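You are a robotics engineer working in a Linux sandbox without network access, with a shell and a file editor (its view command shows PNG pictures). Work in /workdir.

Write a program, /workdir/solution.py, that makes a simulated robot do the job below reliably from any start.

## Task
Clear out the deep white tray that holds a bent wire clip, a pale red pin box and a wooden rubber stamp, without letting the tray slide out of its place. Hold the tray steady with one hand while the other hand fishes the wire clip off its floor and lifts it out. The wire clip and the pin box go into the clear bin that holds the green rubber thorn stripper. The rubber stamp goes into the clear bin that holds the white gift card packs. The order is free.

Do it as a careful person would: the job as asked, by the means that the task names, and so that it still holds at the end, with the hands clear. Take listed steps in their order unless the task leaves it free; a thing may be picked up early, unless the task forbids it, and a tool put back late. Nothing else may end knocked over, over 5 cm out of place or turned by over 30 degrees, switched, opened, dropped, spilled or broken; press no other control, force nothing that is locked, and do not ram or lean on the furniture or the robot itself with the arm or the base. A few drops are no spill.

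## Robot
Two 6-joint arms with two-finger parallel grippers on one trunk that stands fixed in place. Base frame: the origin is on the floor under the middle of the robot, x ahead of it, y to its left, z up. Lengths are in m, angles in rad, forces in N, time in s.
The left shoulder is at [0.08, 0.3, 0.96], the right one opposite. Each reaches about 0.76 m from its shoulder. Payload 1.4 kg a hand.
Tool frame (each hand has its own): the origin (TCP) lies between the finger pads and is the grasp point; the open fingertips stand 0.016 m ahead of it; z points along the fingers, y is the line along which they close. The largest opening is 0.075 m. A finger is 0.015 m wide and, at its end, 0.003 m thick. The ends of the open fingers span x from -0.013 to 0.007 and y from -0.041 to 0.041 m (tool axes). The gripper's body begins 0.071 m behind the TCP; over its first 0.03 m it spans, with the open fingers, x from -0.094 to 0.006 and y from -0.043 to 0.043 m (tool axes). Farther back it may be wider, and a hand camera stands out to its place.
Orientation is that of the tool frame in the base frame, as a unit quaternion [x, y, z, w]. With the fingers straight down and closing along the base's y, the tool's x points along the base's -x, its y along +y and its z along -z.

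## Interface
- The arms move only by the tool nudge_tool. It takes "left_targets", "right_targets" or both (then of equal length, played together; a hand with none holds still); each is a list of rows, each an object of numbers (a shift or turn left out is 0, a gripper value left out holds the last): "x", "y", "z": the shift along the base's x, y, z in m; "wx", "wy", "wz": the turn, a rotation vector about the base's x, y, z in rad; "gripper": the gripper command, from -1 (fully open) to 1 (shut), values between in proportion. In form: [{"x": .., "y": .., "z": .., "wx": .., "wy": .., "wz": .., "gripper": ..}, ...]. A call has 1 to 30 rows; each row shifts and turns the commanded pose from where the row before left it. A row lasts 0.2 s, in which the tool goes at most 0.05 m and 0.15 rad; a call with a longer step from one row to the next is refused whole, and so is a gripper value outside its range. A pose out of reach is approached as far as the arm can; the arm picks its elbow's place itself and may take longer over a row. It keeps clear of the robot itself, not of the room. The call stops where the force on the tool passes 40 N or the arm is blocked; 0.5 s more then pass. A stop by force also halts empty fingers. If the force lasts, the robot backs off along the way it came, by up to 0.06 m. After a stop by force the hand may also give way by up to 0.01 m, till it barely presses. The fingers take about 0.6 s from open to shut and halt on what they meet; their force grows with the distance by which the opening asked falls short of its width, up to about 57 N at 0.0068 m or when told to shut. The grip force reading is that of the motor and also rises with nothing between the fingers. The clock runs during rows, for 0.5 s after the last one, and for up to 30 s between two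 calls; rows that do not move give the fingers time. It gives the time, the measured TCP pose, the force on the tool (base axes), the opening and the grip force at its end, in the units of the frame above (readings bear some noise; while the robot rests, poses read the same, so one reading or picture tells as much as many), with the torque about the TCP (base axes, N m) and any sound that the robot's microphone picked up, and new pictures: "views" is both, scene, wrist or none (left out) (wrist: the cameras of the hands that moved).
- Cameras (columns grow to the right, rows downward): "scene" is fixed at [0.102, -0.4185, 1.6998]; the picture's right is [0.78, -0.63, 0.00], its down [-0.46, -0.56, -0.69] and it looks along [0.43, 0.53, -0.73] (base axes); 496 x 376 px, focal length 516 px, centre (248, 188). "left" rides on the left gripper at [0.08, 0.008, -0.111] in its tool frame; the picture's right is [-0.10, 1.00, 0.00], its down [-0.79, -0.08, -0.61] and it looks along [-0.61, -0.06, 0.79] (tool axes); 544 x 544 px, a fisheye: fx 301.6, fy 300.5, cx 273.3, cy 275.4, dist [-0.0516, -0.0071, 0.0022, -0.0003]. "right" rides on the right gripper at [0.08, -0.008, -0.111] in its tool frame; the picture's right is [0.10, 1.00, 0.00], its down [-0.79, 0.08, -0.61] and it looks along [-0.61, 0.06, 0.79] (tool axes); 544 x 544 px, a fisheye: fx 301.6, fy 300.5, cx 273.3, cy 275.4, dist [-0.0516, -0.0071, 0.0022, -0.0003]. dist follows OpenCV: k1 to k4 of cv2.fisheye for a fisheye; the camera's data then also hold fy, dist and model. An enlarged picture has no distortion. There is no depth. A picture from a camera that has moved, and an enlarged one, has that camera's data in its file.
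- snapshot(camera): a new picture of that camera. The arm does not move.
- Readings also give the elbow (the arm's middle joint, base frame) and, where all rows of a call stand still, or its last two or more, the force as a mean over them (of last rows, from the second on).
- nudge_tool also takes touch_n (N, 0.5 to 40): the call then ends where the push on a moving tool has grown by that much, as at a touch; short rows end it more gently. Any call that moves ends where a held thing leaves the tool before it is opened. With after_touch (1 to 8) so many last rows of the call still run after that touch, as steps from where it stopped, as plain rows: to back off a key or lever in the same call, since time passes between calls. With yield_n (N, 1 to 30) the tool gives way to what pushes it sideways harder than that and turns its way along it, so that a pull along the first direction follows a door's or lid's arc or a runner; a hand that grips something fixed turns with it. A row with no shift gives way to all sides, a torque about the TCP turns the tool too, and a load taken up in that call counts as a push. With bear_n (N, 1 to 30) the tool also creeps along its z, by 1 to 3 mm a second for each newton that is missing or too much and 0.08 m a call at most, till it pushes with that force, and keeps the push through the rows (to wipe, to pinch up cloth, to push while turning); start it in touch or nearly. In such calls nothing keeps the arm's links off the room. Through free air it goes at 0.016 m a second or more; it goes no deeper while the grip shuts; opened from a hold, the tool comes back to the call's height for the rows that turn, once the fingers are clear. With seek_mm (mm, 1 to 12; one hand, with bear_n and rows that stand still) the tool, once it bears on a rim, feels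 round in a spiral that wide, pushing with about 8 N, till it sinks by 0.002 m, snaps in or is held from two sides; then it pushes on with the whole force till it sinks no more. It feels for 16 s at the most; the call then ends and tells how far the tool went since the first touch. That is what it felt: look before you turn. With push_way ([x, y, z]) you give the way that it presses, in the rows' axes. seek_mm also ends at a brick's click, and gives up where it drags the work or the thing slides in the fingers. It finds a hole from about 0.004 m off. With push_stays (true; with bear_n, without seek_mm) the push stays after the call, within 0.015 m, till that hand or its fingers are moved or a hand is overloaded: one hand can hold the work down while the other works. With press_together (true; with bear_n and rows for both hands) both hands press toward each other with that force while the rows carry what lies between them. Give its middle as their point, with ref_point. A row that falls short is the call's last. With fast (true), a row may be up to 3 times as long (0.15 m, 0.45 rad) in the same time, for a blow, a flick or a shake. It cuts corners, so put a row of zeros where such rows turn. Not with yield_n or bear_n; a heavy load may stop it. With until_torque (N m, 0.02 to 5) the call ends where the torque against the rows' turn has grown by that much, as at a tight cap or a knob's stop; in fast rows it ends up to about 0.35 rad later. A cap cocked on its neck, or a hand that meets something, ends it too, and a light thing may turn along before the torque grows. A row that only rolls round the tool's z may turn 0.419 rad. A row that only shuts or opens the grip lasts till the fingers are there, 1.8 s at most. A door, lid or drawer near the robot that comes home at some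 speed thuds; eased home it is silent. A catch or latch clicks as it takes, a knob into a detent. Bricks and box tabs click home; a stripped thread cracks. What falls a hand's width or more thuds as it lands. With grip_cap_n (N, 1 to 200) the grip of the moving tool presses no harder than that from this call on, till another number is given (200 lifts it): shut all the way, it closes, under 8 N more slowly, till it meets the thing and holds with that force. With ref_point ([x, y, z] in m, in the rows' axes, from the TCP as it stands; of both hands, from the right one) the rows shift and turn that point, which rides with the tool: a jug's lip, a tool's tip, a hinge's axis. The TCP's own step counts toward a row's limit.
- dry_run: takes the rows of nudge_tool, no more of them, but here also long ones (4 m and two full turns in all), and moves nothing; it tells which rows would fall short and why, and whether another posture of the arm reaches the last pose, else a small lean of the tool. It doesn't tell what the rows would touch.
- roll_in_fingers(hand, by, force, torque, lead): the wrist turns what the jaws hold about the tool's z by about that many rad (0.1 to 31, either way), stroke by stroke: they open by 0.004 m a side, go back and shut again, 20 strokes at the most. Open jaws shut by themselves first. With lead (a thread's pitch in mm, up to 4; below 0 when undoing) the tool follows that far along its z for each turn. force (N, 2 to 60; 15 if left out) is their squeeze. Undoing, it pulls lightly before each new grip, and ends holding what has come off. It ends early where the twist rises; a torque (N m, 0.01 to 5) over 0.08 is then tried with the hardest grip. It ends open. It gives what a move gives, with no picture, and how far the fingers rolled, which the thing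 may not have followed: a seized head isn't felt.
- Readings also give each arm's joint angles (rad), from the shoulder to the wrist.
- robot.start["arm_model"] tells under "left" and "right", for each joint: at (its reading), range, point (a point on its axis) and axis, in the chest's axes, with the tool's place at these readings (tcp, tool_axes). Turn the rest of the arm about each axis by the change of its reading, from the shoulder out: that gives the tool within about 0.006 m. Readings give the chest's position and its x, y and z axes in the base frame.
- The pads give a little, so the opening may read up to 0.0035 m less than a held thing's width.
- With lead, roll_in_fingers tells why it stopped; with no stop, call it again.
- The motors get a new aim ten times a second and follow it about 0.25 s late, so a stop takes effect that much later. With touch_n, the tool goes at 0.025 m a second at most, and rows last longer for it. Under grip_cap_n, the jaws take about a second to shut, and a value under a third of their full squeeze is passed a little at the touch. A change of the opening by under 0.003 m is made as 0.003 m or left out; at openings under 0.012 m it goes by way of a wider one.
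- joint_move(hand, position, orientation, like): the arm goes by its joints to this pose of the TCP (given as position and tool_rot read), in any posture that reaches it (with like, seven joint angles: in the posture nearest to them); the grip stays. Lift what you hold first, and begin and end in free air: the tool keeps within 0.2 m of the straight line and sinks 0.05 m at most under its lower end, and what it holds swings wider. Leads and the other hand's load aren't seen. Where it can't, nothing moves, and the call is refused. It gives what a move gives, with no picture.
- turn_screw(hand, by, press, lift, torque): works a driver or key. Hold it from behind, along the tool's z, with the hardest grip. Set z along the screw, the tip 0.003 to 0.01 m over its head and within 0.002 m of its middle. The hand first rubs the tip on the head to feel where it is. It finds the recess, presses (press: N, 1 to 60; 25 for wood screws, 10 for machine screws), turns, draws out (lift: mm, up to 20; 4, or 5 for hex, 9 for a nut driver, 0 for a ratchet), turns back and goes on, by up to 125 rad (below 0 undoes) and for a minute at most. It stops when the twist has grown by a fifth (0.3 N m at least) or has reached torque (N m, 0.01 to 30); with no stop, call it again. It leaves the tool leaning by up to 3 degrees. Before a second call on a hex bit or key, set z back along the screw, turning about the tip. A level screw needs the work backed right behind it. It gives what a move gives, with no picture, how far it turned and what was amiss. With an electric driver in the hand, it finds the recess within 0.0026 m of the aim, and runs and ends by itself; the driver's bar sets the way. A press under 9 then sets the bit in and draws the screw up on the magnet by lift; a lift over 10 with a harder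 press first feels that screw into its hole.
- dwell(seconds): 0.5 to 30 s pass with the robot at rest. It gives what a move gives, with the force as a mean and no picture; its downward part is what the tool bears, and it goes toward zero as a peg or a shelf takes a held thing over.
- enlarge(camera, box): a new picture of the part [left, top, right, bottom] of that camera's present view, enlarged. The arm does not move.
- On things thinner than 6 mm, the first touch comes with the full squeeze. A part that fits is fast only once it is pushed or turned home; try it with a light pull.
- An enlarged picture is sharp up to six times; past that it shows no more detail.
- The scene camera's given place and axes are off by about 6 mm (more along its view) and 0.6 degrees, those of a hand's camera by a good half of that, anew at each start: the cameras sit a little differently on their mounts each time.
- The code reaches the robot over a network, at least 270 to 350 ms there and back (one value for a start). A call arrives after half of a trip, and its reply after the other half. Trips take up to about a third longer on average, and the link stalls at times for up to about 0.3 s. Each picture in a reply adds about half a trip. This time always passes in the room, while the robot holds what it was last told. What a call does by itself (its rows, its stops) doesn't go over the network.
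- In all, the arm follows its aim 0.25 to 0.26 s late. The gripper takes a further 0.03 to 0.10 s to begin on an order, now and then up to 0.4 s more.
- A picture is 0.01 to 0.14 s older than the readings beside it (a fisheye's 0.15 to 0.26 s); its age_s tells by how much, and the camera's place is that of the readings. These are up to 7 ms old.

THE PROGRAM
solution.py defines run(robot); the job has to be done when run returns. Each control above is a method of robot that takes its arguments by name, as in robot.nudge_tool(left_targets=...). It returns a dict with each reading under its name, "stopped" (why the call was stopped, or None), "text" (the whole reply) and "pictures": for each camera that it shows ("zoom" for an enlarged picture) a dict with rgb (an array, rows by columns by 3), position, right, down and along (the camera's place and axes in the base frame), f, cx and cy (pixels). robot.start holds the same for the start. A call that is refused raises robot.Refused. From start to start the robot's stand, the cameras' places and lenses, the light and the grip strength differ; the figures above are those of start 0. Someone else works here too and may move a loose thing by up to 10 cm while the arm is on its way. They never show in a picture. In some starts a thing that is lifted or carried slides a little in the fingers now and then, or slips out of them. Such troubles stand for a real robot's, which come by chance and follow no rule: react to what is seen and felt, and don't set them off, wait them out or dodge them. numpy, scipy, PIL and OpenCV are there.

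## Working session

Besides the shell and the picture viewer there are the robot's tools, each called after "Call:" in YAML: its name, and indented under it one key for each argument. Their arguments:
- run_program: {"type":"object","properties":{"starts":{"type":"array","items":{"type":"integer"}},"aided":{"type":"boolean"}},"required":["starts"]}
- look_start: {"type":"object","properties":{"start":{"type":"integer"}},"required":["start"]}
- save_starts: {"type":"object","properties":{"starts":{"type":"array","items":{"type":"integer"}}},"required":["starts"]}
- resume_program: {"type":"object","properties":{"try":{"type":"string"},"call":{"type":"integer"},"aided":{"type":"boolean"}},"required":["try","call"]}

Start 0 reads:
time_s: 0.0
left_position: [0.3062, 0.3005, 0.8855]
left_tool_rot: [0.0, 1.0, -0.002, 0.002]
left_ft_force: [0.0, 0.4, -0.9]
left_torque: [-0.01, 0.0, 0.02]
left_grip_width: 0.075
left_grasp_force: 0.1
left_joint angles: [-0.005, 0.136, 0.0, 2.063, 0.939, 1.566, -0.005]
left_elbow: [0.116, 0.3, 1.2221]
right_position: [0.3976, -0.3012, 0.8847]
right_tool_rot: [0.0, 1.0, 0.003, 0.002]
right_ft_force: [0.4, 0.0, 0.4]
right_torque: [-0.01, -0.02, 0.01]
right_grip_width: 0.075
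right_grasp_force: 0.0
right_joint angles: [-0.007, 0.466, 0.0, 1.628, 1.044, 1.564, -0.005]
right_elbow: [0.1992, -0.3011, 1.1958]
chest position: [0.0001, 0.0001, 0.9598]
chest axes: [[1.0, 0.0, 0.0], [0.0, 1.0, 0.0], [0.0, 0.0, 1.0]]
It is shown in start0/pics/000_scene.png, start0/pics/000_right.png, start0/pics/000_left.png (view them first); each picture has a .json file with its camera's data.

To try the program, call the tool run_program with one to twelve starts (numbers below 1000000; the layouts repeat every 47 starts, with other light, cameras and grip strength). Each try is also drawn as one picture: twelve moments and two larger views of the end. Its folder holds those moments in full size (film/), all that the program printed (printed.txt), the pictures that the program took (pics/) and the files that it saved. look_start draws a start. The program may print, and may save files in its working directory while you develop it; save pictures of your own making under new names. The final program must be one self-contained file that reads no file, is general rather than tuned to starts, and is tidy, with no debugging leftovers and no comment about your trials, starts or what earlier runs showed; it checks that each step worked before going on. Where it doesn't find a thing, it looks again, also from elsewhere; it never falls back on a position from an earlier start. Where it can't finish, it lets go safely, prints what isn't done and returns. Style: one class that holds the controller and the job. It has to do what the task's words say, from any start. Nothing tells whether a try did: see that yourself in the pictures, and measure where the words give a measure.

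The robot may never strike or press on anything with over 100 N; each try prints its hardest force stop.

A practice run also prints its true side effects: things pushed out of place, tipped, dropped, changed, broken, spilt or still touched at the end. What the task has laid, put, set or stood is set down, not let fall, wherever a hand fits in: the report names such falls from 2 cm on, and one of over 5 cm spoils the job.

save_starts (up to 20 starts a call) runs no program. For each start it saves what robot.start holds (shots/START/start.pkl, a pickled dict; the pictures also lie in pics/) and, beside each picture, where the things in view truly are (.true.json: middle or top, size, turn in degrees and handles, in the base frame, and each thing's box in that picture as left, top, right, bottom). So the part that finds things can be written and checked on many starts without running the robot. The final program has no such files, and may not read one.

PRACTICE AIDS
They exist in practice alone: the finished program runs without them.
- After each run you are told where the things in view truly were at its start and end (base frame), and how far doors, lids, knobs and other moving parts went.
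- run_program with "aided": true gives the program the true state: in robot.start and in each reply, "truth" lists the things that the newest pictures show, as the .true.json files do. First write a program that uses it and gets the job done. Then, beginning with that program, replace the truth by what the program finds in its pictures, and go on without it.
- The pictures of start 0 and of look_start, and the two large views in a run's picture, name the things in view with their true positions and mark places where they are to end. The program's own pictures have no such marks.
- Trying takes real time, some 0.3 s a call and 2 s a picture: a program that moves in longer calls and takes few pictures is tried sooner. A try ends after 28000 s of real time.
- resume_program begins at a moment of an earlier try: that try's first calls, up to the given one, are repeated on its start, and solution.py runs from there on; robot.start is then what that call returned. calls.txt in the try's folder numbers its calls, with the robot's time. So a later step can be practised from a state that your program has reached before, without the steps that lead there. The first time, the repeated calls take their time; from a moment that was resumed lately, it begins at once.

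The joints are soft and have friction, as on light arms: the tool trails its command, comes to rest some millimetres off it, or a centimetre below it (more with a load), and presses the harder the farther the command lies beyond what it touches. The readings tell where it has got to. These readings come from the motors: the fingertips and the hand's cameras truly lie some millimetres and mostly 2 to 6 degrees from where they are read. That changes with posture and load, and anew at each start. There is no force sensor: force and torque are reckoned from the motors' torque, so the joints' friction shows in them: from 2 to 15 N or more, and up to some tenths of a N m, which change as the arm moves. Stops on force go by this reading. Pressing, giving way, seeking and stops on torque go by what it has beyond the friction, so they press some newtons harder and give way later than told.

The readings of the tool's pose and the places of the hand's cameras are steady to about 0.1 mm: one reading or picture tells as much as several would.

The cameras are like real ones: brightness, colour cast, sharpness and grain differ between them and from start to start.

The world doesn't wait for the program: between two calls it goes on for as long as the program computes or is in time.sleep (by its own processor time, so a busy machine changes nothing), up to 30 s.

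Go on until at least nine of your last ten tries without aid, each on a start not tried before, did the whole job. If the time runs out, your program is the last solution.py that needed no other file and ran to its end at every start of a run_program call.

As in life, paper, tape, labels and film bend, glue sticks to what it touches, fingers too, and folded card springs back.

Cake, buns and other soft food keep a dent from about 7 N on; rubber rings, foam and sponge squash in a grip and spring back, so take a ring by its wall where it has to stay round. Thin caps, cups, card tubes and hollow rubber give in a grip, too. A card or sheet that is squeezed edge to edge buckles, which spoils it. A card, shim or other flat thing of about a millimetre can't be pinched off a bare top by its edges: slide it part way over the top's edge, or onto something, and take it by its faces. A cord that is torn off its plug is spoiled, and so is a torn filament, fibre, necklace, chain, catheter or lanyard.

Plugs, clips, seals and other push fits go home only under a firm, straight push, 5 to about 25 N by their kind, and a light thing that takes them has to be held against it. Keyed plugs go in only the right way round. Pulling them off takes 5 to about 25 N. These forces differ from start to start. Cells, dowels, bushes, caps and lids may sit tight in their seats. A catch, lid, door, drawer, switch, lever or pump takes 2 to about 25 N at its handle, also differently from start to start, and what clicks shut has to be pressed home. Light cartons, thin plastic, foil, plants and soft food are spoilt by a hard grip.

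```bash
cd /workdir; ls -laR . | head -50; cat start0/pics/*.json; nproc; free -g; python3 -c "import cv2, scipy, numpy; print(cv2.__version__, scipy.__version__, numpy.__version__)"; pip list 2>/dev/null
```

```text
.:
total 16
drwxr-xr-x  4 agent agent 4096 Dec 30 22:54 .
drwxr-xr-x 22 root  root  4096 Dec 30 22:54 ..
drwxr-xr-x  2 agent agent 4096 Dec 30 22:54 pics
drwxr-xr-x  3 agent agent 4096 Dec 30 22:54 start0

./pics:
total 8
drwxr-xr-x 2 agent agent 4096 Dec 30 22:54 .
drwxr-xr-x 4 agent agent 4096 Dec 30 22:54 ..

./start0:
total 12
drwxr-xr-x 3 agent agent 4096 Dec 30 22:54 .
drwxr-xr-x 4 agent agent 4096 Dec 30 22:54 ..
drwxr-xr-x 2 agent agent 4096 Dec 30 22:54 pics

./start0/pics:
total 1216
drwxr-xr-x 2 agent agent   4096 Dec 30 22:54 .
drwxr-xr-x 3 agent agent   4096 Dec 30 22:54 ..
-rw-r--r-- 1 agent agent    276 Jan  1  1970 000_left.json
-rw-r--r-- 1 agent agent 411564 Jan  1  1970 000_left.png
-rw-r--r-- 1 agent agent    274 Jan  1  1970 000_right.json
-rw-r--r-- 1 agent agent 451862 Jan  1  1970 000_right.png
-rw-r--r-- 1 agent agent    197 Jan  1  1970 000_scene.json
-rw-r--r-- 1 agent agent 352263 Jan  1  1970 000_scene.png
{"position": [0.2255, 0.3087, 0.9966], "right": [0.0992, 0.995, -0.0064], "down": [0.785, -0.0743, 0.6149], "along": [0.6114, -0.0659, -0.7885], "f": 301.6, "cx": 273.3, "cy": 275.4, "fy": 300.5, "dist": [-0.0516, -0.0071, 0.0022, -0.0003], "model": "fisheye", "age_s": 0.221}{"position": [0.3177, -0.3102, 0.996], "right": [-0.0955, 0.9954, 0.0063], "down": [0.7853, 0.0715, 0.615], "along": [0.6118, 0.0637, -0.7885], "f": 301.6, "cx": 273.3, "cy": 275.4, "fy": 300.5, "dist": [-0.0516, -0.0071, 0.0022, -0.0003], "model": "fisheye", "age_s": 0.22}{"position": [0.102, -0.4185, 1.6998], "right": [0.7771, -0.6293, 0.0], "down": [-0.457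, -0.5643, -0.6876], "along": [0.4327, 0.5344, -0.7261], "f": 516.5, "cx": 248.0, "cy": 188.0, "age_s": 0.046}2
               total        used        free      shared  buff/cache   available
Mem:               3           0           3           0           0           3
Swap:              0           0           0
4.12.0 1.16.1 2.3.5
```

View /workdir/start0/pics/000_scene.png

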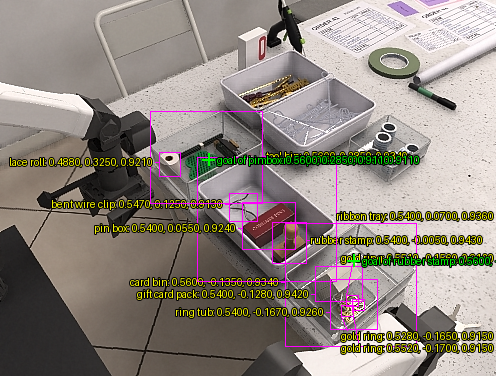

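View /workdir/start0/pics/000_right.png

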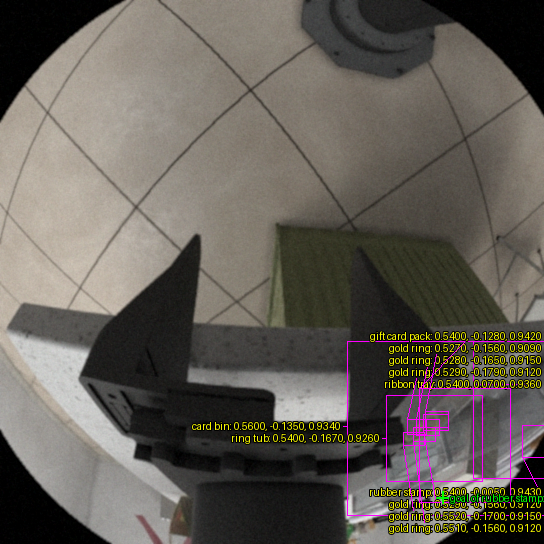

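View /workdir/start0/pics/000_left.png

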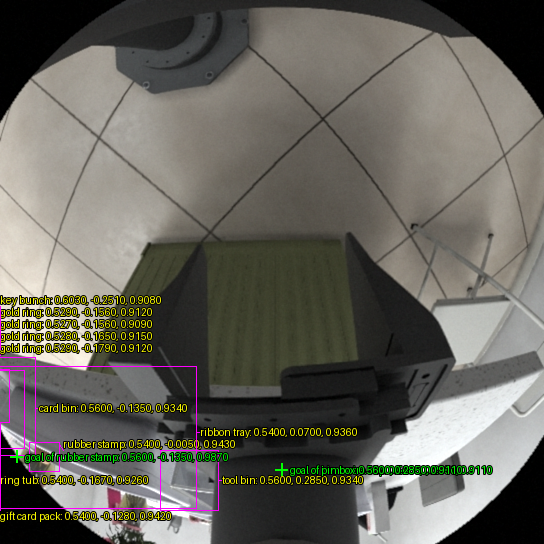

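Call:
save_starts:
  starts: [0,1,2,3,4,5,6,7,8,9,10,11,12,13,14,15,16,17,18,19]

```text
shots/0: start.pkl, pics/000_scene.true.json, pics/000_right.true.json, pics/000_left.true.json
shots/1: start.pkl, pics/000_scene.true.json, pics/000_right.true.json, pics/000_left.true.json
shots/2: start.pkl, pics/000_scene.true.json, pics/000_right.true.json, pics/000_left.true.json
shots/3: start.pkl, pics/000_scene.true.json, pics/000_right.true.json, pics/000_left.true.json
shots/4: start.pkl, pics/000_scene.true.json, pics/000_right.true.json, pics/000_left.true.json
shots/5: start.pkl, pics/000_scene.true.json, pics/000_right.true.json, pics/000_left.true.json
shots/6: start.pkl, pics/000_scene.true.json, pics/000_right.true.json, pics/000_left.true.json
shots/7: start.pkl, pics/000_scene.true.json, pics/000_right.true.json, pics/000_left.true.json
shots/8: start.pkl, pics/000_scene.true.json, pics/000_right.true.json, pics/000_left.true.json
shots/9: start.pkl, pics/000_scene.true.json, pics/000_right.true.json, pics/000_left.true.json
shots/10: start.pkl, pics/000_scene.true.json, pics/000_right.true.json, pics/000_left.true.json
shots/11: start.pkl, pics/000_scene.true.json, pics/000_right.true.json, pics/000_left.true.json
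shots/12: start.pkl, pics/000_scene.true.json, pics/000_right.true.json, pics/000_left.true.json
shots/13: start.pkl, pics/000_scene.true.json, pics/000_right.true.json, pics/000_left.true.json
shots/14: start.pkl, pics/000_scene.true.json, pics/000_right.true.json, pics/000_left.true.json
shots/15: start.pkl, pics/000_scene.true.json, pics/000_right.true.json, pics/000_left.true.json
shots/16: start.pkl, pics/000_scene.true.json, pics/000_right.true.json, pics/000_left.true.json
shots/17: start.pkl, pics/000_scene.true.json, pics/000_right.true.json, pics/000_left.true.json
shots/18: start.pkl, pics/000_scene.true.json, pics/000_right.true.json, pics/000_left.true.json
shots/19: start.pkl, pics/000_scene.true.json, pics/000_right.true.json, pics/000_left.true.json
```

```bash
cd /workdir; ls -la shots/0 shots/0/pics; cat shots/0/pics/000_scene.true.json; python3 -c "
import pickle
d=pickle.load(open('shots/0/start.pkl','rb'))
for k,v in d.items():
    if k=='pictures':
        for c,p in v.items(): print(c,{a:(b if a!='rgb' else b.shape) for a,b in p.items()})
    else: print(k,':',v)
"
```

```text
shots/0:
total 2300
drwxr-xr-x  3 agent agent    4096 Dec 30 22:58 .
drwxr-xr-x 22 agent agent    4096 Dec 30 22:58 ..
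drwxr-xr-x  2 agent agent    4096 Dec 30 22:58 pics
-rw-r--r--  1 agent agent 2339981 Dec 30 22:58 start.pkl

shots/0/pics:
total 1200
drwxr-xr-x 2 agent agent   4096 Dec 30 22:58 .
drwxr-xr-x 3 agent agent   4096 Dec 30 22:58 ..
-rw-r--r-- 1 agent agent    276 Jan  1  1970 000_left.json
-rw-r--r-- 1 agent agent 404376 Jan  1  1970 000_left.png
-rw-r--r-- 1 agent agent   2587 Jan  1  1970 000_left.true.json
-rw-r--r-- 1 agent agent    274 Jan  1  1970 000_right.json
-rw-r--r-- 1 agent agent 464089 Jan  1  1970 000_right.png
-rw-r--r-- 1 agent agent   2600 Jan  1  1970 000_right.true.json
-rw-r--r-- 1 agent agent    197 Jan  1  1970 000_scene.json
-rw-r--r-- 1 agent agent 321933 Jan  1  1970 000_scene.png
-rw-r--r-- 1 agent agent   2629 Jan  1  1970 000_scene.true.json
{"time_s": 0.0, "things": [{"name": "rubber stamp", "centre": [0.54, -0.005, 0.943], "size": [0.062, 0.03, 0.078], "yaw": 0.0, "tilt": 0, "foot_top_z": [0.904, 0.982], "box": [272, 222, 306, 263]}, {"name": "card bin", "centre": [0.56, -0.135, 0.934], "size": [0.135, 0.19, 0.068], "yaw": 90.0, "tilt": 0, "foot_top_z": [0.9, 0.968], "box": [285, 223, 416, 346]}, {"name": "ribbon tray", "centre": [0.54, 0.07, 0.936], "size": [0.245, 0.15, 0.072], "yaw": 90.0, "tilt": 0, "foot_top_z": [0.9, 0.972], "box": [197, 157, 336, 281]}, {"name": "bent wire clip", "centre": [0.547, 0.125, 0.913], "size": [0.075, 0.06, 0.024], "yaw": 90.0, "tilt": 3, "foot_top_z": [0.899, 0.927], "box": [229, 193, 257, 221]}, {"name": "tool bin", "centre": [0.56, 0.285, 0.934], "size": [0.146, 0.2, 0.068], "yaw": 90.0, "tilt": 0, "foot_top_z": [0.9, 0.968], "box": [150, 111, 262, 203]}, {"name": "pin box", "centre": [0.54, 0.055, 0.924], "size": [0.1, 0.04, 0.04], "yaw": 0.0, "tilt": 0, "foot_top_z": [0.904, 0.944], "box": [242, 202, 295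, 249]}, {"name": "gold ring", "centre": [0.529, -0.179, 0.912], "size": [0.023, 0.023, 0.004], "yaw": -150.0, "tilt": 0, "foot_top_z": [0.91, 0.914]}, {"name": "lace roll", "centre": [0.488, 0.325, 0.921], "size": [0.042, 0.042, 0.034], "yaw": 89.0, "tilt": 0, "foot_top_z": [0.904, 0.938], "box": [159, 152, 180, 176]}, {"name": "gold ring", "centre": [0.528, -0.165, 0.915], "size": [0.023, 0.023, 0.004], "yaw": -90.0, "tilt": 0, "foot_top_z": [0.913, 0.917], "box": [341, 305, 353, 316]}, {"name": "gold ring", "centre": [0.527, -0.156, 0.909], "size": [0.023, 0.023, 0.004], "yaw": 150.0, "tilt": 0, "foot_top_z": [0.908, 0.911]}, {"name": "gold ring", "centre": [0.529, -0.156, 0.912], "size": [0.023, 0.023, 0.004], "yaw": -130.0, "tilt": 0, "foot_top_z": [0.91, 0.914]}, {"name": "ring tub", "centre": [0.54, -0.167, 0.926], "size": [0.052, 0.06, 0.044], "yaw": 90.0, "tilt": 0, "foot_top_z": [0.904, 0.948], "box": [330, 279, 377, 329]}, {"name": "gold ring", "centre": [0.552, -0.17, 0.915], "size": [0.023, 0.023, 0.004], "yaw": -110.0, "tilt": 0, "foot_top_z": [0.913, 0.917], "box": [352, 299, 364, 310]}, {"name": "key bunch", "centre": [0.603, -0.251, 0.908], "size": [0.069, 0.075, 0.016], "yaw": 0.0, "tilt": 0, "foot_top_z": [0.9, 0.916]}, {"name": "gold ring", "centre": [0.551, -0.156, 0.912], "size": [0.023, 0.023, 0.004], "yaw": -170.0, "tilt": 0, "foot_top_z": [0.91, 0.914], "box": [346, 295, 358, 306]}, {"name": "gift card pack", "centre": [0.54, -0.128, 0.942], "size": [0.018, 0.055, 0.075], "yaw": 90.0, "tilt": 26, "foot_top_z": [0.904, 0.979], "box": [315, 266, 362, 301]}]}stopped : None
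text : time_s: 0.0
left_position: [0.3062, 0.3005, 0.8855]
left_tool_rot: [0.0, 1.0, -0.002, 0.002]
left_ft_force: [0.0, 0.4, -0.9]
left_torque: [-0.01, 0.0, 0.02]
left_grip_width: 0.075
left_grasp_force: 0.1
left_joint angles: [-0.005, 0.136, 0.0, 2.063, 0.939, 1.566, -0.005]
left_elbow: [0.116, 0.3, 1.2221]
right_position: [0.3976, -0.3012, 0.8847]
right_tool_rot: [0.0, 1.0, 0.003, 0.002]
right_ft_force: [0.4, 0.0, 0.4]
right_torque: [-0.01, -0.02, 0.01]
right_grip_width: 0.075
right_grasp_force: 0.0
right_joint angles: [-0.007, 0.466, 0.0, 1.628, 1.044, 1.564, -0.005]
right_elbow: [0.1992, -0.3011, 1.1958]
chest position: [0.0001, 0.0001, 0.9598]
chest axes: [[1.0, 0.0, 0.0], [0.0, 1.0, 0.0], [0.0, 0.0, 1.0]]
time_s : 0.0
left_position : [0.3062, 0.3005, 0.8855]
left_tool_rot : [0.0, 1.0, -0.002, 0.002]
left_ft_force : [0.0, 0.4, -0.9]
left_torque : [-0.01, 0.0, 0.02]
left_grip_width : 0.075
left_grasp_force : 0.1
left_joint angles : [-0.005, 0.136, 0.0, 2.063, 0.939, 1.566, -0.005]
left_elbow : [0.116, 0.3, 1.2221]
right_position : [0.3976, -0.3012, 0.8847]
right_tool_rot : [0.0, 1.0, 0.003, 0.002]
right_ft_force : [0.4, 0.0, 0.4]
right_torque : [-0.01, -0.02, 0.01]
right_grip_width : 0.075
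right_grasp_force : 0.0
right_joint angles : [-0.007, 0.466, 0.0, 1.628, 1.044, 1.564, -0.005]
right_elbow : [0.1992, -0.3011, 1.1958]
chest position : [0.0001, 0.0001, 0.9598]
chest axes : [[1.0, 0.0, 0.0], [0.0, 1.0, 0.0], [0.0, 0.0, 1.0]]
scene {'position': array([ 0.102 , -0.4185,  1.6998]), 'right': array([ 0.7771, -0.6293,  0.    ]), 'down': array([-0.457 , -0.5643, -0.6876]), 'along': array([ 0.4327,  0.5344, -0.7261]), 'f': 516.5, 'cx': 248.0, 'cy': 188.0, 'age_s': 0.046, 'rgb': (376, 496, 3)}
right {'position': array([ 0.3177, -0.3102,  0.996 ]), 'right': array([-0.0955,  0.9954,  0.0063]), 'down': array([0.7853, 0.0715, 0.615 ]), 'along': array([ 0.6118,  0.0637, -0.7885]), 'f': 301.6, 'cx': 273.3, 'cy': 275.4, 'fy': 300.5, 'dist': array([-0.0516, -0.0071,  0.0022, -0.0003]), 'model': 'fisheye', 'age_s': 0.22, 'rgb': (544, 544, 3)}
left {'position': array([0.2255, 0.3087, 0.9966]), 'right': array([ 0.0992,  0.995 , -0.0064]), 'down': array([ 0.785 , -0.0743,  0.6149]), 'along': array([ 0.6114, -0.0659, -0.7885]), 'f': 301.6, 'cx': 273.3, 'cy': 275.4, 'fy': 300.5, 'dist': array([-0.0516, -0.0071,  0.0022, -0.0003]), 'model': 'fisheye', 'age_s': 0.221, 'rgb': (544, 544, 3)}
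arm_model : {'left': {'at': [-0.00541, 0.13666, 0.0, 2.06315, 0.93899, 1.56486, -0.00524], 'range': [[-2.58309, 3.01942], [-1.53589, 2.05949], [0.0, 0.0], [0.03491, 3.05433], [-1.53589, 1.53589], [0.03491, 3.10669], [-2.05949, 2.05949]], 'point': [[0.06, 0.3, -0.0409], [0.08, 0.3001, 0.0], [0.08, 0.3001, 0.0], [0.116, 0.3003, 0.2615], [0.3494, 0.3015, 0.1659], [0.3891, 0.3018, 0.092], [0.3497, 0.3014, 0.0566]], 'axis': [[0.0, 0.0, -1.0], [-0.0054, 1.0, 0.0], [0.0, 0.0, 0.0], [-0.0054, 1.0, 0.0], [-0.0054, 1.0, 0.0], [1.0, 0.0054, 0.0029], [-0.0029, 0.0059, 1.0]], 'slides': [False, False, False, False, False, False, False], 'tcp': [0.3061, 0.3006, -0.0745], 'tool_axes': [[-1.0, -0.0001, -0.0029], [-0.0001, 1.0, -0.0059], [0.0029, -0.0059, -1.0]]}, 'right': {'at': [-0.00611, 0.4667, 0.0, 1.62769, 1.04423, 1.56329, -0.00611], 'range': [[-2.58309, 3.01942], [-1.53589, 2.05949], [0.0, 0.0], [0.03491, 3.05433], [-1.53589, 1.53589], [0.03491, 3.10669], [-2.05949, 2.05949]], 'point': [[0.06, -0.3, -0.0409], [0.08, -0.3001, 0.0], [0.08, -0.3001, 0.0], [0.1988, -0.3008, 0.2358], [0.4409, -0.3023, 0.1652], [0.4807, -0.3026, 0.0914], [0.4413, -0.3021, 0.056]], 'axis': [[0.0, 0.0, 1.0], [0.0062, 1.0, 0.0], [0.0, 0.0, 0.0], [0.0062, 1.0, 0.0], [0.0062, 1.0, 0.0], [-1.0, 0.0062, -0.0029], [0.003, 0.0076, -1.0]], 'slides': [False, False, False, False, False, False, False], 'tcp': [0.3977, -0.3011, -0.0752], 'tool_axes': [[-1.0, 0.0001, -0.003], [0.0001, 1.0, 0.0076], [0.003, 0.0076, -1.0]]}}
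```

Call:
save_starts:
  starts: [20,21,22,23,24,25,26,27,28,29,30,31,32,33,34,35]

```text
shots/20: start.pkl, pics/000_scene.true.json, pics/000_right.true.json, pics/000_left.true.json
shots/21: start.pkl, pics/000_scene.true.json, pics/000_right.true.json, pics/000_left.true.json
shots/22: start.pkl, pics/000_scene.true.json, pics/000_right.true.json, pics/000_left.true.json
shots/23: start.pkl, pics/000_scene.true.json, pics/000_right.true.json, pics/000_left.true.json
shots/24: start.pkl, pics/000_scene.true.json, pics/000_right.true.json, pics/000_left.true.json
shots/25: start.pkl, pics/000_scene.true.json, pics/000_right.true.json, pics/000_left.true.json
shots/26: start.pkl, pics/000_scene.true.json, pics/000_right.true.json, pics/000_left.true.json
shots/27: start.pkl, pics/000_scene.true.json, pics/000_right.true.json, pics/000_left.true.json
shots/28: start.pkl, pics/000_scene.true.json, pics/000_right.true.json, pics/000_left.true.json
shots/29: start.pkl, pics/000_scene.true.json, pics/000_right.true.json, pics/000_left.true.json
shots/30: start.pkl, pics/000_scene.true.json, pics/000_right.true.json, pics/000_left.true.json
shots/31: start.pkl, pics/000_scene.true.json, pics/000_right.true.json, pics/000_left.true.json
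shots/32: start.pkl, pics/000_scene.true.json, pics/000_right.true.json, pics/000_left.true.json
shots/33: start.pkl, pics/000_scene.true.json, pics/000_right.true.json, pics/000_left.true.json
shots/34: start.pkl, pics/000_scene.true.json, pics/000_right.true.json, pics/000_left.true.json
shots/35: start.pkl, pics/000_scene.true.json, pics/000_right.true.json, pics/000_left.true.json
```

```bash
cd /workdir; mkdir -p dev view; cat > dev/summ.py <<'E'
import json,pickle,glob,sys
import numpy as np
for s in range(36):
    d=pickle.load(open(f'shots/{s}/start.pkl','rb'))
    th={}
    for c in ['scene','left','right']:
        for t in json.load(open(f'shots/{s}/pics/000_{c}.true.json'))['things']:
            th.setdefault(t['name'],t)
    p=d['pictures']['scene']
    print(s,'cam',p['position'],p['along'],p['f'],p['rgb'].shape,'L',d['left_position'],'R',d['right_position'],'ch',d['chest position'])
    for n,t in sorted(th.items()):
        if n in('gold ring',):continue
        print('    ',n,t['centre'],t['size'],t['yaw'],t['tilt'],t['foot_top_z'])
E
python3 dev/summ.py > view/summ.txt; head -150 view/summ.txt
python3 - <<'E'
import pickle,numpy as np,cv2
for k in range(4):
    ims=[]
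    for s in range(k*9,k*9+9):
        d=pickle.load(open(f'shots/{s}/start.pkl','rb'))
        im=d['pictures']['scene']['rgb'].copy()
        im=cv2.resize(im,(496,376))
        cv2.putText(im,str(s),(5,25),0,0.9,(255,0,0),2)
        ims.append(im)
    g=np.vstack([np.hstack(ims[i*3:i*3+3]) for i in range(3)])
    cv2.imwrite(f'view/grid{k}.png',g[...,::-1])
E
```

```text
0 cam [ 0.102  -0.4185  1.6998] [ 0.4327  0.5344 -0.7261] 516.5 (376, 496, 3) L [0.3062, 0.3005, 0.8855] R [0.3976, -0.3012, 0.8847] ch [0.0001, 0.0001, 0.9598]
     bent wire clip [0.547, 0.125, 0.913] [0.075, 0.06, 0.024] 90.0 3 [0.899, 0.927]
     card bin [0.56, -0.135, 0.934] [0.135, 0.19, 0.068] 90.0 0 [0.9, 0.968]
     gift card pack [0.54, -0.128, 0.942] [0.018, 0.055, 0.075] 90.0 26 [0.904, 0.979]
     key bunch [0.603, -0.251, 0.908] [0.069, 0.075, 0.016] 0.0 0 [0.9, 0.916]
     lace roll [0.488, 0.325, 0.921] [0.042, 0.042, 0.034] 89.0 0 [0.904, 0.938]
     pin box [0.54, 0.055, 0.924] [0.1, 0.04, 0.04] 0.0 0 [0.904, 0.944]
     ribbon tray [0.54, 0.07, 0.936] [0.245, 0.15, 0.072] 90.0 0 [0.9, 0.972]
     ring tub [0.54, -0.167, 0.926] [0.052, 0.06, 0.044] 90.0 0 [0.904, 0.948]
     rubber stamp [0.54, -0.005, 0.943] [0.062, 0.03, 0.078] 0.0 0 [0.904, 0.982]
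     tool bin [0.56, 0.285, 0.934] [0.146, 0.2, 0.068] 90.0 0 [0.9, 0.968]
1 cam [0.9298 0.4533 1.6466] [-0.4839 -0.5341 -0.6933] 406.4 (376, 496, 3) L [0.3051, 0.302, 0.8845] R [0.308, -0.2988, 0.8841] ch [-0.0002, -0.0001, 0.96]
     bent wire clip [0.547, 0.025, 0.913] [0.075, 0.06, 0.024] 90.0 3 [0.899, 0.927]
     card bin [0.56, -0.235, 0.934] [0.135, 0.19, 0.068] 90.0 0 [0.9, 0.968]
     gift card pack [0.54, -0.228, 0.942] [0.018, 0.055, 0.075] 90.0 26 [0.904, 0.979]
     key bunch [0.603, -0.351, 0.908] [0.069, 0.075, 0.016] 0.0 0 [0.9, 0.916]
     lace roll [0.488, 0.225, 0.921] [0.042, 0.042, 0.034] 89.0 0 [0.904, 0.938]
     pin box [0.54, -0.045, 0.924] [0.1, 0.04, 0.04] 0.0 0 [0.904, 0.944]
     ribbon tray [0.54, -0.03, 0.936] [0.245, 0.15, 0.072] 90.0 0 [0.9, 0.972]
     ring tub [0.54, -0.267, 0.926] [0.052, 0.06, 0.044] 90.0 0 [0.904, 0.948]
     rubber stamp [0.54, -0.105, 0.943] [0.062, 0.03, 0.078] 0.0 0 [0.904, 0.982]
     stub wire bundle [0.584, 0.243, 0.909] [0.01, 0.12, 0.01] 90.0 0 [0.904, 0.914]
     thorn stripper [0.549, 0.186, 0.906] [0.094, 0.088, 0.004] 89.0 0 [0.904, 0.908]
     tool bin [0.56, 0.185, 0.934] [0.146, 0.2, 0.068] 90.0 0 [0.9, 0.968]
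2 cam [ 1.02   -0.1857  1.7137] [-0.6145  0.2535 -0.7471] 516.5 (376, 496, 3) L [0.3058, 0.3013, 0.8854] R [0.3063, -0.2988, 0.8847] ch [-0.0, -0.0001, 0.9601]
     bent wire clip [0.547, 0.075, 0.913] [0.075, 0.06, 0.024] 90.0 3 [0.899, 0.927]
     card bin [0.56, -0.185, 0.934] [0.135, 0.19, 0.068] 90.0 0 [0.9, 0.968]
     gift card pack [0.54, -0.178, 0.942] [0.018, 0.055, 0.075] 90.0 26 [0.904, 0.979]
     lace roll [0.488, 0.275, 0.921] [0.042, 0.042, 0.034] 89.0 0 [0.904, 0.938]
     pin box [0.54, 0.005, 0.924] [0.1, 0.04, 0.04] 0.0 0 [0.904, 0.944]
     ribbon tray [0.54, 0.02, 0.936] [0.245, 0.15, 0.072] 90.0 0 [0.9, 0.972]
     ring tub [0.54, -0.217, 0.926] [0.052, 0.06, 0.044] 90.0 0 [0.904, 0.948]
     rubber stamp [0.54, -0.055, 0.943] [0.062, 0.03, 0.078] 0.0 0 [0.904, 0.982]
     thorn stripper [0.549, 0.236, 0.906] [0.094, 0.088, 0.004] 89.0 0 [0.904, 0.908]
     tool bin [0.56, 0.235, 0.934] [0.146, 0.2, 0.068] 90.0 0 [0.9, 0.968]
3 cam [ 0.5619 -0.5256  1.7206] [-0.1416  0.6202 -0.7715] 516.5 (376, 496, 3) L [0.3066, 0.2976, 0.8846] R [0.3975, -0.3031, 0.8843] ch [-0.0001, 0.0002, 0.96]
     bent wire clip [0.547, 0.125, 0.913] [0.075, 0.06, 0.024] 90.0 3 [0.899, 0.927]
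     card bin [0.56, -0.135, 0.934] [0.135, 0.19, 0.068] 90.0 0 [0.9, 0.968]
     lace roll [0.488, 0.325, 0.921] [0.042, 0.042, 0.034] 89.0 0 [0.904, 0.938]
     pin box [0.54, 0.055, 0.924] [0.1, 0.04, 0.04] 0.0 0 [0.904, 0.944]
     ribbon tray [0.54, 0.07, 0.936] [0.245, 0.15, 0.072] 90.0 0 [0.9, 0.972]
     ring tub [0.54, -0.167, 0.926] [0.052, 0.06, 0.044] 90.0 0 [0.904, 0.948]
     rubber stamp [0.54, -0.005, 0.943] [0.062, 0.03, 0.078] 0.0 0 [0.904, 0.982]
     tool bin [0.56, 0.285, 0.934] [0.146, 0.2, 0.068] 90.0 0 [0.9, 0.968]
4 cam [ 0.9322 -0.5416  1.5555] [-0.5395  0.5958 -0.595 ] 516.5 (376, 496, 3) L [0.3074, 0.3006, 0.8855] R [0.3065, -0.2988, 0.8845] ch [-0.0001, 0.0, 0.9601]
     bent wire clip [0.547, 0.025, 0.913] [0.075, 0.06, 0.024] 90.0 3 [0.899, 0.927]
     card bin [0.56, -0.235, 0.934] [0.135, 0.19, 0.068] 90.0 0 [0.9, 0.968]
     gift card pack [0.54, -0.228, 0.942] [0.018, 0.055, 0.075] 90.0 26 [0.904, 0.979]
     lace roll [0.488, 0.225, 0.921] [0.042, 0.042, 0.034] 89.0 0 [0.904, 0.938]
     pin box [0.54, -0.045, 0.924] [0.1, 0.04, 0.04] 0.0 0 [0.904, 0.944]
     ribbon tray [0.54, -0.03, 0.936] [0.245, 0.15, 0.072] 90.0 0 [0.9, 0.972]
     ring tub [0.54, -0.267, 0.926] [0.052, 0.06, 0.044] 90.0 0 [0.904, 0.948]
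     rubber stamp [0.54, -0.105, 0.943] [0.062, 0.03, 0.078] 0.0 0 [0.904, 0.982]
     thorn stripper [0.549, 0.186, 0.906] [0.094, 0.088, 0.004] 89.0 0 [0.904, 0.908]
     tool bin [0.56, 0.185, 0.934] [0.146, 0.2, 0.068] 90.0 0 [0.9, 0.968]
5 cam [ 0.5294 -0.5871  1.6974] [-0.1064  0.6464 -0.7555] 516.5 (376, 496, 3) L [0.3062, 0.299, 0.8857] R [0.3055, -0.2977, 0.8843] ch [0.0001, 0.0001, 0.9599]
     bent wire clip [0.547, 0.075, 0.913] [0.075, 0.06, 0.024] 90.0 3 [0.899, 0.927]
     card bin [0.56, -0.185, 0.934] [0.135, 0.19, 0.068] 90.0 0 [0.9, 0.968]
     gift card pack [0.54, -0.178, 0.942] [0.018, 0.055, 0.075] 90.0 26 [0.904, 0.979]
     lace roll [0.488, 0.275, 0.921] [0.042, 0.042, 0.034] 89.0 0 [0.904, 0.938]
     pin box [0.54, 0.005, 0.924] [0.1, 0.04, 0.04] 0.0 0 [0.904, 0.944]
     ribbon tray [0.54, 0.02, 0.936] [0.245, 0.15, 0.072] 90.0 0 [0.9, 0.972]
     ring tub [0.54, -0.217, 0.926] [0.052, 0.06, 0.044] 90.0 0 [0.904, 0.948]
     rubber stamp [0.54, -0.055, 0.943] [0.062, 0.03, 0.078] 0.0 0 [0.904, 0.982]
     stub wire bundle [0.584, 0.293, 0.909] [0.01, 0.12, 0.01] 90.0 0 [0.904, 0.914]
     thorn stripper [0.549, 0.236, 0.906] [0.094, 0.088, 0.004] 89.0 0 [0.904, 0.908]
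     tool bin [0.56, 0.235, 0.934] [0.146, 0.2, 0.068] 90.0 0 [0.9, 0.968]
6 cam [ 0.0727 -0.5499  2.0498] [ 0.2946  0.4497 -0.8432] 516.5 (376, 496, 3) L [0.3082, 0.2986, 0.8857] R [0.3971, -0.2979, 0.8851] ch [0.0001, 0.0, 0.96]
     bent wire clip [0.547, 0.125, 0.913] [0.075, 0.06, 0.024] 90.0 3 [0.899, 0.927]
     card bin [0.56, -0.135, 0.934] [0.135, 0.19, 0.068] 90.0 0 [0.9, 0.968]
     gift card pack [0.54, -0.128, 0.942] [0.018, 0.055, 0.075] 90.0 26 [0.904, 0.979]
     key bunch [0.603, -0.251, 0.908] [0.069, 0.075, 0.016] 0.0 0 [0.9, 0.916]
     lace roll [0.488, 0.325, 0.921] [0.042, 0.042, 0.034] 89.0 0 [0.904, 0.938]
     pin box [0.54, 0.055, 0.924] [0.1, 0.04, 0.04] 0.0 0 [0.904, 0.944]
     ribbon tray [0.54, 0.07, 0.936] [0.245, 0.15, 0.072] 90.0 0 [0.9, 0.972]
     ring tub [0.54, -0.167, 0.926] [0.052, 0.06, 0.044] 90.0 0 [0.904, 0.948]
     rubber stamp [0.54, -0.005, 0.943] [0.062, 0.03, 0.078] 0.0 0 [0.904, 0.982]
     tool bin [0.56, 0.285, 0.934] [0.146, 0.2, 0.068] 90.0 0 [0.9, 0.968]
7 cam [ 1.1049 -0.2008  1.6229] [-0.7179  0.2379 -0.6542] 516.5 (376, 496, 3) L [0.3086, 0.3023, 0.8858] R [0.3045, -0.3006, 0.885] ch [0.0, 0.0001, 0.9599]
     bent wire clip [0.547, 0.025, 0.913] [0.075, 0.06, 0.024] 90.0 3 [0.899, 0.927]
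     card bin [0.56, -0.235, 0.934] [0.135, 0.19, 0.068] 90.0 0 [0.9, 0.968]
     gift card pack [0.54, -0.228, 0.942] [0.018, 0.055, 0.075] 90.0 26 [0.904, 0.979]
     lace roll [0.488, 0.225, 0.921] [0.042, 0.042, 0.034] 89.0 0 [0.904, 0.938]
     pin box [0.54, -0.045, 0.924] [0.1, 0.04, 0.04] 0.0 0 [0.904, 0.944]
     ribbon tray [0.54, -0.03, 0.936] [0.245, 0.15, 0.072] 90.0 0 [0.9, 0.972]
     ring tub [0.54, -0.267, 0.926] [0.052, 0.06, 0.044] 90.0 0 [0.904, 0.948]
     rubber stamp [0.54, -0.105, 0.943] [0.062, 0.03, 0.078] 0.0 0 [0.904, 0.982]
     tool bin [0.56, 0.185, 0.934] [0.146, 0.2, 0.068] 90.0 0 [0.9, 0.968]
8 cam [ 0.938  -0.3583  1.7066] [-0.5245  0.4203 -0.7405] 516.5 (376, 496, 3) L [0.3056, 0.3021, 0.885] R [0.3073, -0.3027, 0.8846] ch [0.0, 0.0, 0.96]
     bent wire clip [0.547, 0.075, 0.913] [0.075, 0.06, 0.024] 90.0 3 [0.899, 0.927]
     card bin [0.56, -0.185, 0.934] [0.135, 0.19, 0.068] 90.0 0 [0.9, 0.968]
     gift card pack [0.54, -0.178, 0.942] [0.018, 0.055, 0.075] 90.0 26 [0.904, 0.979]
     lace roll [0.488, 0.275, 0.921] [0.042, 0.042, 0.034] 89.0 0 [0.904, 0.938]
     pin box [0.54, 0.005, 0.924] [0.1, 0.04, 0.04] 0.0 0 [0.904, 0.944]
     ribbon tray [0.54, 0.02, 0.936] [0.245, 0.15, 0.072] 90.0 0 [0.9, 0.972]
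     ring tub [0.54, -0.217, 0.926] [0.052, 0.06, 0.044] 90.0 0 [0.904, 0.948]
     rubber stamp [0.54, -0.055, 0.943] [0.062, 0.03, 0.078] 0.0 0 [0.904, 0.982]
     stub wire bundle [0.584, 0.293, 0.909] [0.01, 0.12, 0.01] 90.0 0 [0.904, 0.914]
     thorn stripper [0.549, 0.236, 0.906] [0.094, 0.088, 0.004] 89.0 0 [0.904, 0.908]
     tool bin [0.56, 0.235, 0.934] [0.146, 0.2, 0.068] 90.0 0 [0.9, 0.968]
9 cam [0.4313 0.5477 1.7535] [ 0.0642 -0.5836 -0.8095] 399.4 (376, 496, 3) L [0.3057, 0.298, 0.8843] R [0.3939, -0.3034, 0.8846] ch [-0.0001, 0.0, 0.9601]
     bent wire clip [0.547, 0.125, 0.913] [0.075, 0.06, 0.024] 90.0 3 [0.899, 0.927]
     card bin [0.56, -0.135, 0.934] [0.135, 0.19, 0.068] 90.0 0 [0.9, 0.968]
     gift card pack [0.54, -0.128, 0.942] [0.018, 0.055, 0.075] 90.0 26 [0.904, 0.979]
     key bunch [0.603, -0.251, 0.908] [0.069, 0.075, 0.016] 0.0 0 [0.9, 0.916]
     lace roll [0.488, 0.325, 0.921] [0.042, 0.042, 0.034] 89.0 0 [0.904, 0.938]
     pin box [0.54, 0.055, 0.924] [0.1, 0.04, 0.04] 0.0 0 [0.904, 0.944]
     ribbon tray [0.54, 0.07, 0.936] [0.245, 0.15, 0.072] 90.0 0 [0.9, 0.972]
     ring tub [0.54, -0.167, 0.926] [0.052, 0.06, 0.044] 90.0 0 [0.904, 0.948]
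     rubber stamp [0.54, -0.005, 0.943] [0.062, 0.03, 0.078] 0.0 0 [0.904, 0.982]
     tool bin [0.56, 0.285, 0.934] [0.146, 0.2, 0.068] 90.0 0 [0.9, 0.968]
10 cam [ 0.2898 -0.6112  1.6507] [ 0.2071  0.6618 -0.7205] 496.2 (376, 496, 3) L [0.3065, 0.2976, 0.8852] R [0.3031, -0.3019, 0.8851] ch [0.0002, -0.0001, 0.9598]
     bent wire clip [0.547, 0.025, 0.913] [0.075, 0.06, 0.024] 90.0 3 [0.899, 0.927]
     card bin [0.56, -0.235, 0.934] [0.135, 0.19, 0.068] 90.0 0 [0.9, 0.968]
     gift card pack [0.54, -0.228, 0.942] [0.018, 0.055, 0.075] 90.0 26 [0.904, 0.979]
     lace roll [0.488, 0.225, 0.921] [0.042, 0.042, 0.034] 89.0 0 [0.904, 0.938]
     pin box [0.54, -0.045, 0.924] [0.1, 0.04, 0.04] 0.0 0 [0.904, 0.944]
     ribbon tray [0.54, -0.03, 0.936] [0.245, 0.15, 0.072] 90.0 0 [0.9, 0.972]
     ring tub [0.54, -0.267, 0.926] [0.052, 0.06, 0.044] 90.0 0 [0.904, 0.948]
     rubber stamp [0.54, -0.105, 0.943] [0.062, 0.03, 0.078] 0.0 0 [0.904, 0.982]
     stub wire bundle [0.584, 0.243, 0.909] [0.01, 0.12, 0.01] 90.0 0 [0.904, 0.914]
     thorn stripper [0.549, 0.186, 0.906] [0.094, 0.088, 0.004] 89.0 0 [0.904, 0.908]
     tool bin [0.56, 0.185, 0.934] [0.146, 0.2, 0.068] 90.0 0 [0.9, 0.968]
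11 cam [0.4682 0.7072 1.5672] [ 0.0188 -0.805  -0.5929] 423.6 (376, 496, 3) L [0.3057, 0.3013, 0.8843] R [0.3064, -0.3, 0.8841] ch [0.0001, -0.0001, 0.9601]
     bent wire clip [0.547, 0.075, 0.913] [0.075, 0.06, 0.024] 90.0 3 [0.899, 0.927]
     card bin [0.56, -0.185, 0.934] [0.135, 0.19, 0.068] 90.0 0 [0.9, 0.968]
     chalkboard tag [0.628, 0.226, 0.916] [0.1, 0.036, 0.003] 89.0 37 [0.904, 0.928]
     gift card pack [0.54, -0.178, 0.942] [0.018, 0.055, 0.075] 90.0 26 [0.904, 0.979]
     key bunch [0.603, -0.301, 0.908] [0.069, 0.075, 0.016] 0.0 0 [0.9, 0.916]
     lace roll [0.488, 0.275, 0.921] [0.042, 0.042, 0.034] 89.0 0 [0.904, 0.938]
     pin box [0.54, 0.005, 0.924] [0.1, 0.04, 0.04] 0.0 0 [0.904, 0.944]
     ribbon tray [0.54, 0.02, 0.936] [0.245, 0.15, 0.072] 90.0 0 [0.9, 0.972]
     ring tub [0.54, -0.217, 0.926] [0.052, 0.06, 0.044] 90.0 0 [0.904, 0.948]
     rubber stamp [0.54, -0.055, 0.943] [0.062, 0.03, 0.078] 0.0 0 [0.904, 0.982]
     stub wire bundle [0.584, 0.293, 0.909] [0.01, 0.12, 0.01] 90.0 0 [0.904, 0.914]
     thorn stripper [0.549, 0.236, 0.906] [0.094, 0.088, 0.004] 89.0 0 [0.904, 0.908]
     tool bin [0.56, 0.235, 0.934] [0.146, 0.2, 0.068] 90.0 0 [0.9, 0.968]
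     wire paddle [0.612, 0.235, 0.912] [0.085, 0.014, 0.017] 89.0 0 [0.904, 0.921]
12 cam [ 1.0551 -0.2855  1.6167] [-0.6537  0.3992 -0.6428] 516.5 (376, 496, 3) L [0.303, 0.2984, 0.8898] R [0.3974, -0.3023, 0.8843] ch [0.0001, 0.0001, 0.9601]
     bent wire clip [0.547, 0.125, 0.913] [0.075, 0.06, 0.024] 90.0 3 [0.899, 0.927]
     card bin [0.56, -0.135, 0.934] [0.135, 0.19, 0.068] 90.0 0 [0.9, 0.968]
     key bunch [0.603, -0.251, 0.908] [0.069, 0.075, 0.016] 0.0 0 [0.9, 0.916]
     lace roll [0.488, 0.325, 0.921] [0.042, 0.042, 0.034] 89.0 0 [0.904, 0.938]
     pin box [0.54, 0.055, 0.924] [0.1, 0.04, 0.04] 0.0 0 [0.904, 0.944]
     ribbon tray [0.54, 0.07, 0.936] [0.245, 0.15, 0.072] 90.0 0 [0.9, 0.972]
     ring tub [0.54, -0.167, 0.926] [0.052, 0.06, 0.044] 90.0 0 [0.904, 0.948]
     rubber stamp [0.54, -0.005, 0.943] [0.062, 0.03, 0.078] 0.0 0 [0.904, 0.982]
     tool bin [0.56, 0.285, 0.934] [0.146, 0.2, 0.068] 90.0 0 [0.9, 0.968]
13 cam [0.2067 0.5398 1.6846] [ 0.3093 -0.5905 -0.7454] 343.3 (376, 496, 3) L [0.3069, 0.2997, 0.8845] R [0.3054, -0.3021, 0.8842] ch [0.0, 0.0, 0.9599]
     bent wire clip [0.547, 0.025, 0.913] [0.075, 0.06, 0.024] 90.0 3 [0.899, 0.927]Traceback (most recent call last):
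  File "/workdir/dev/summ.py", line 13, in <module>
    print('    ',n,t['centre'],t['size'],t['yaw'],t['tilt'],t['foot_top_z'])
                               ~^^^^^^^^
KeyError: 'size'
```

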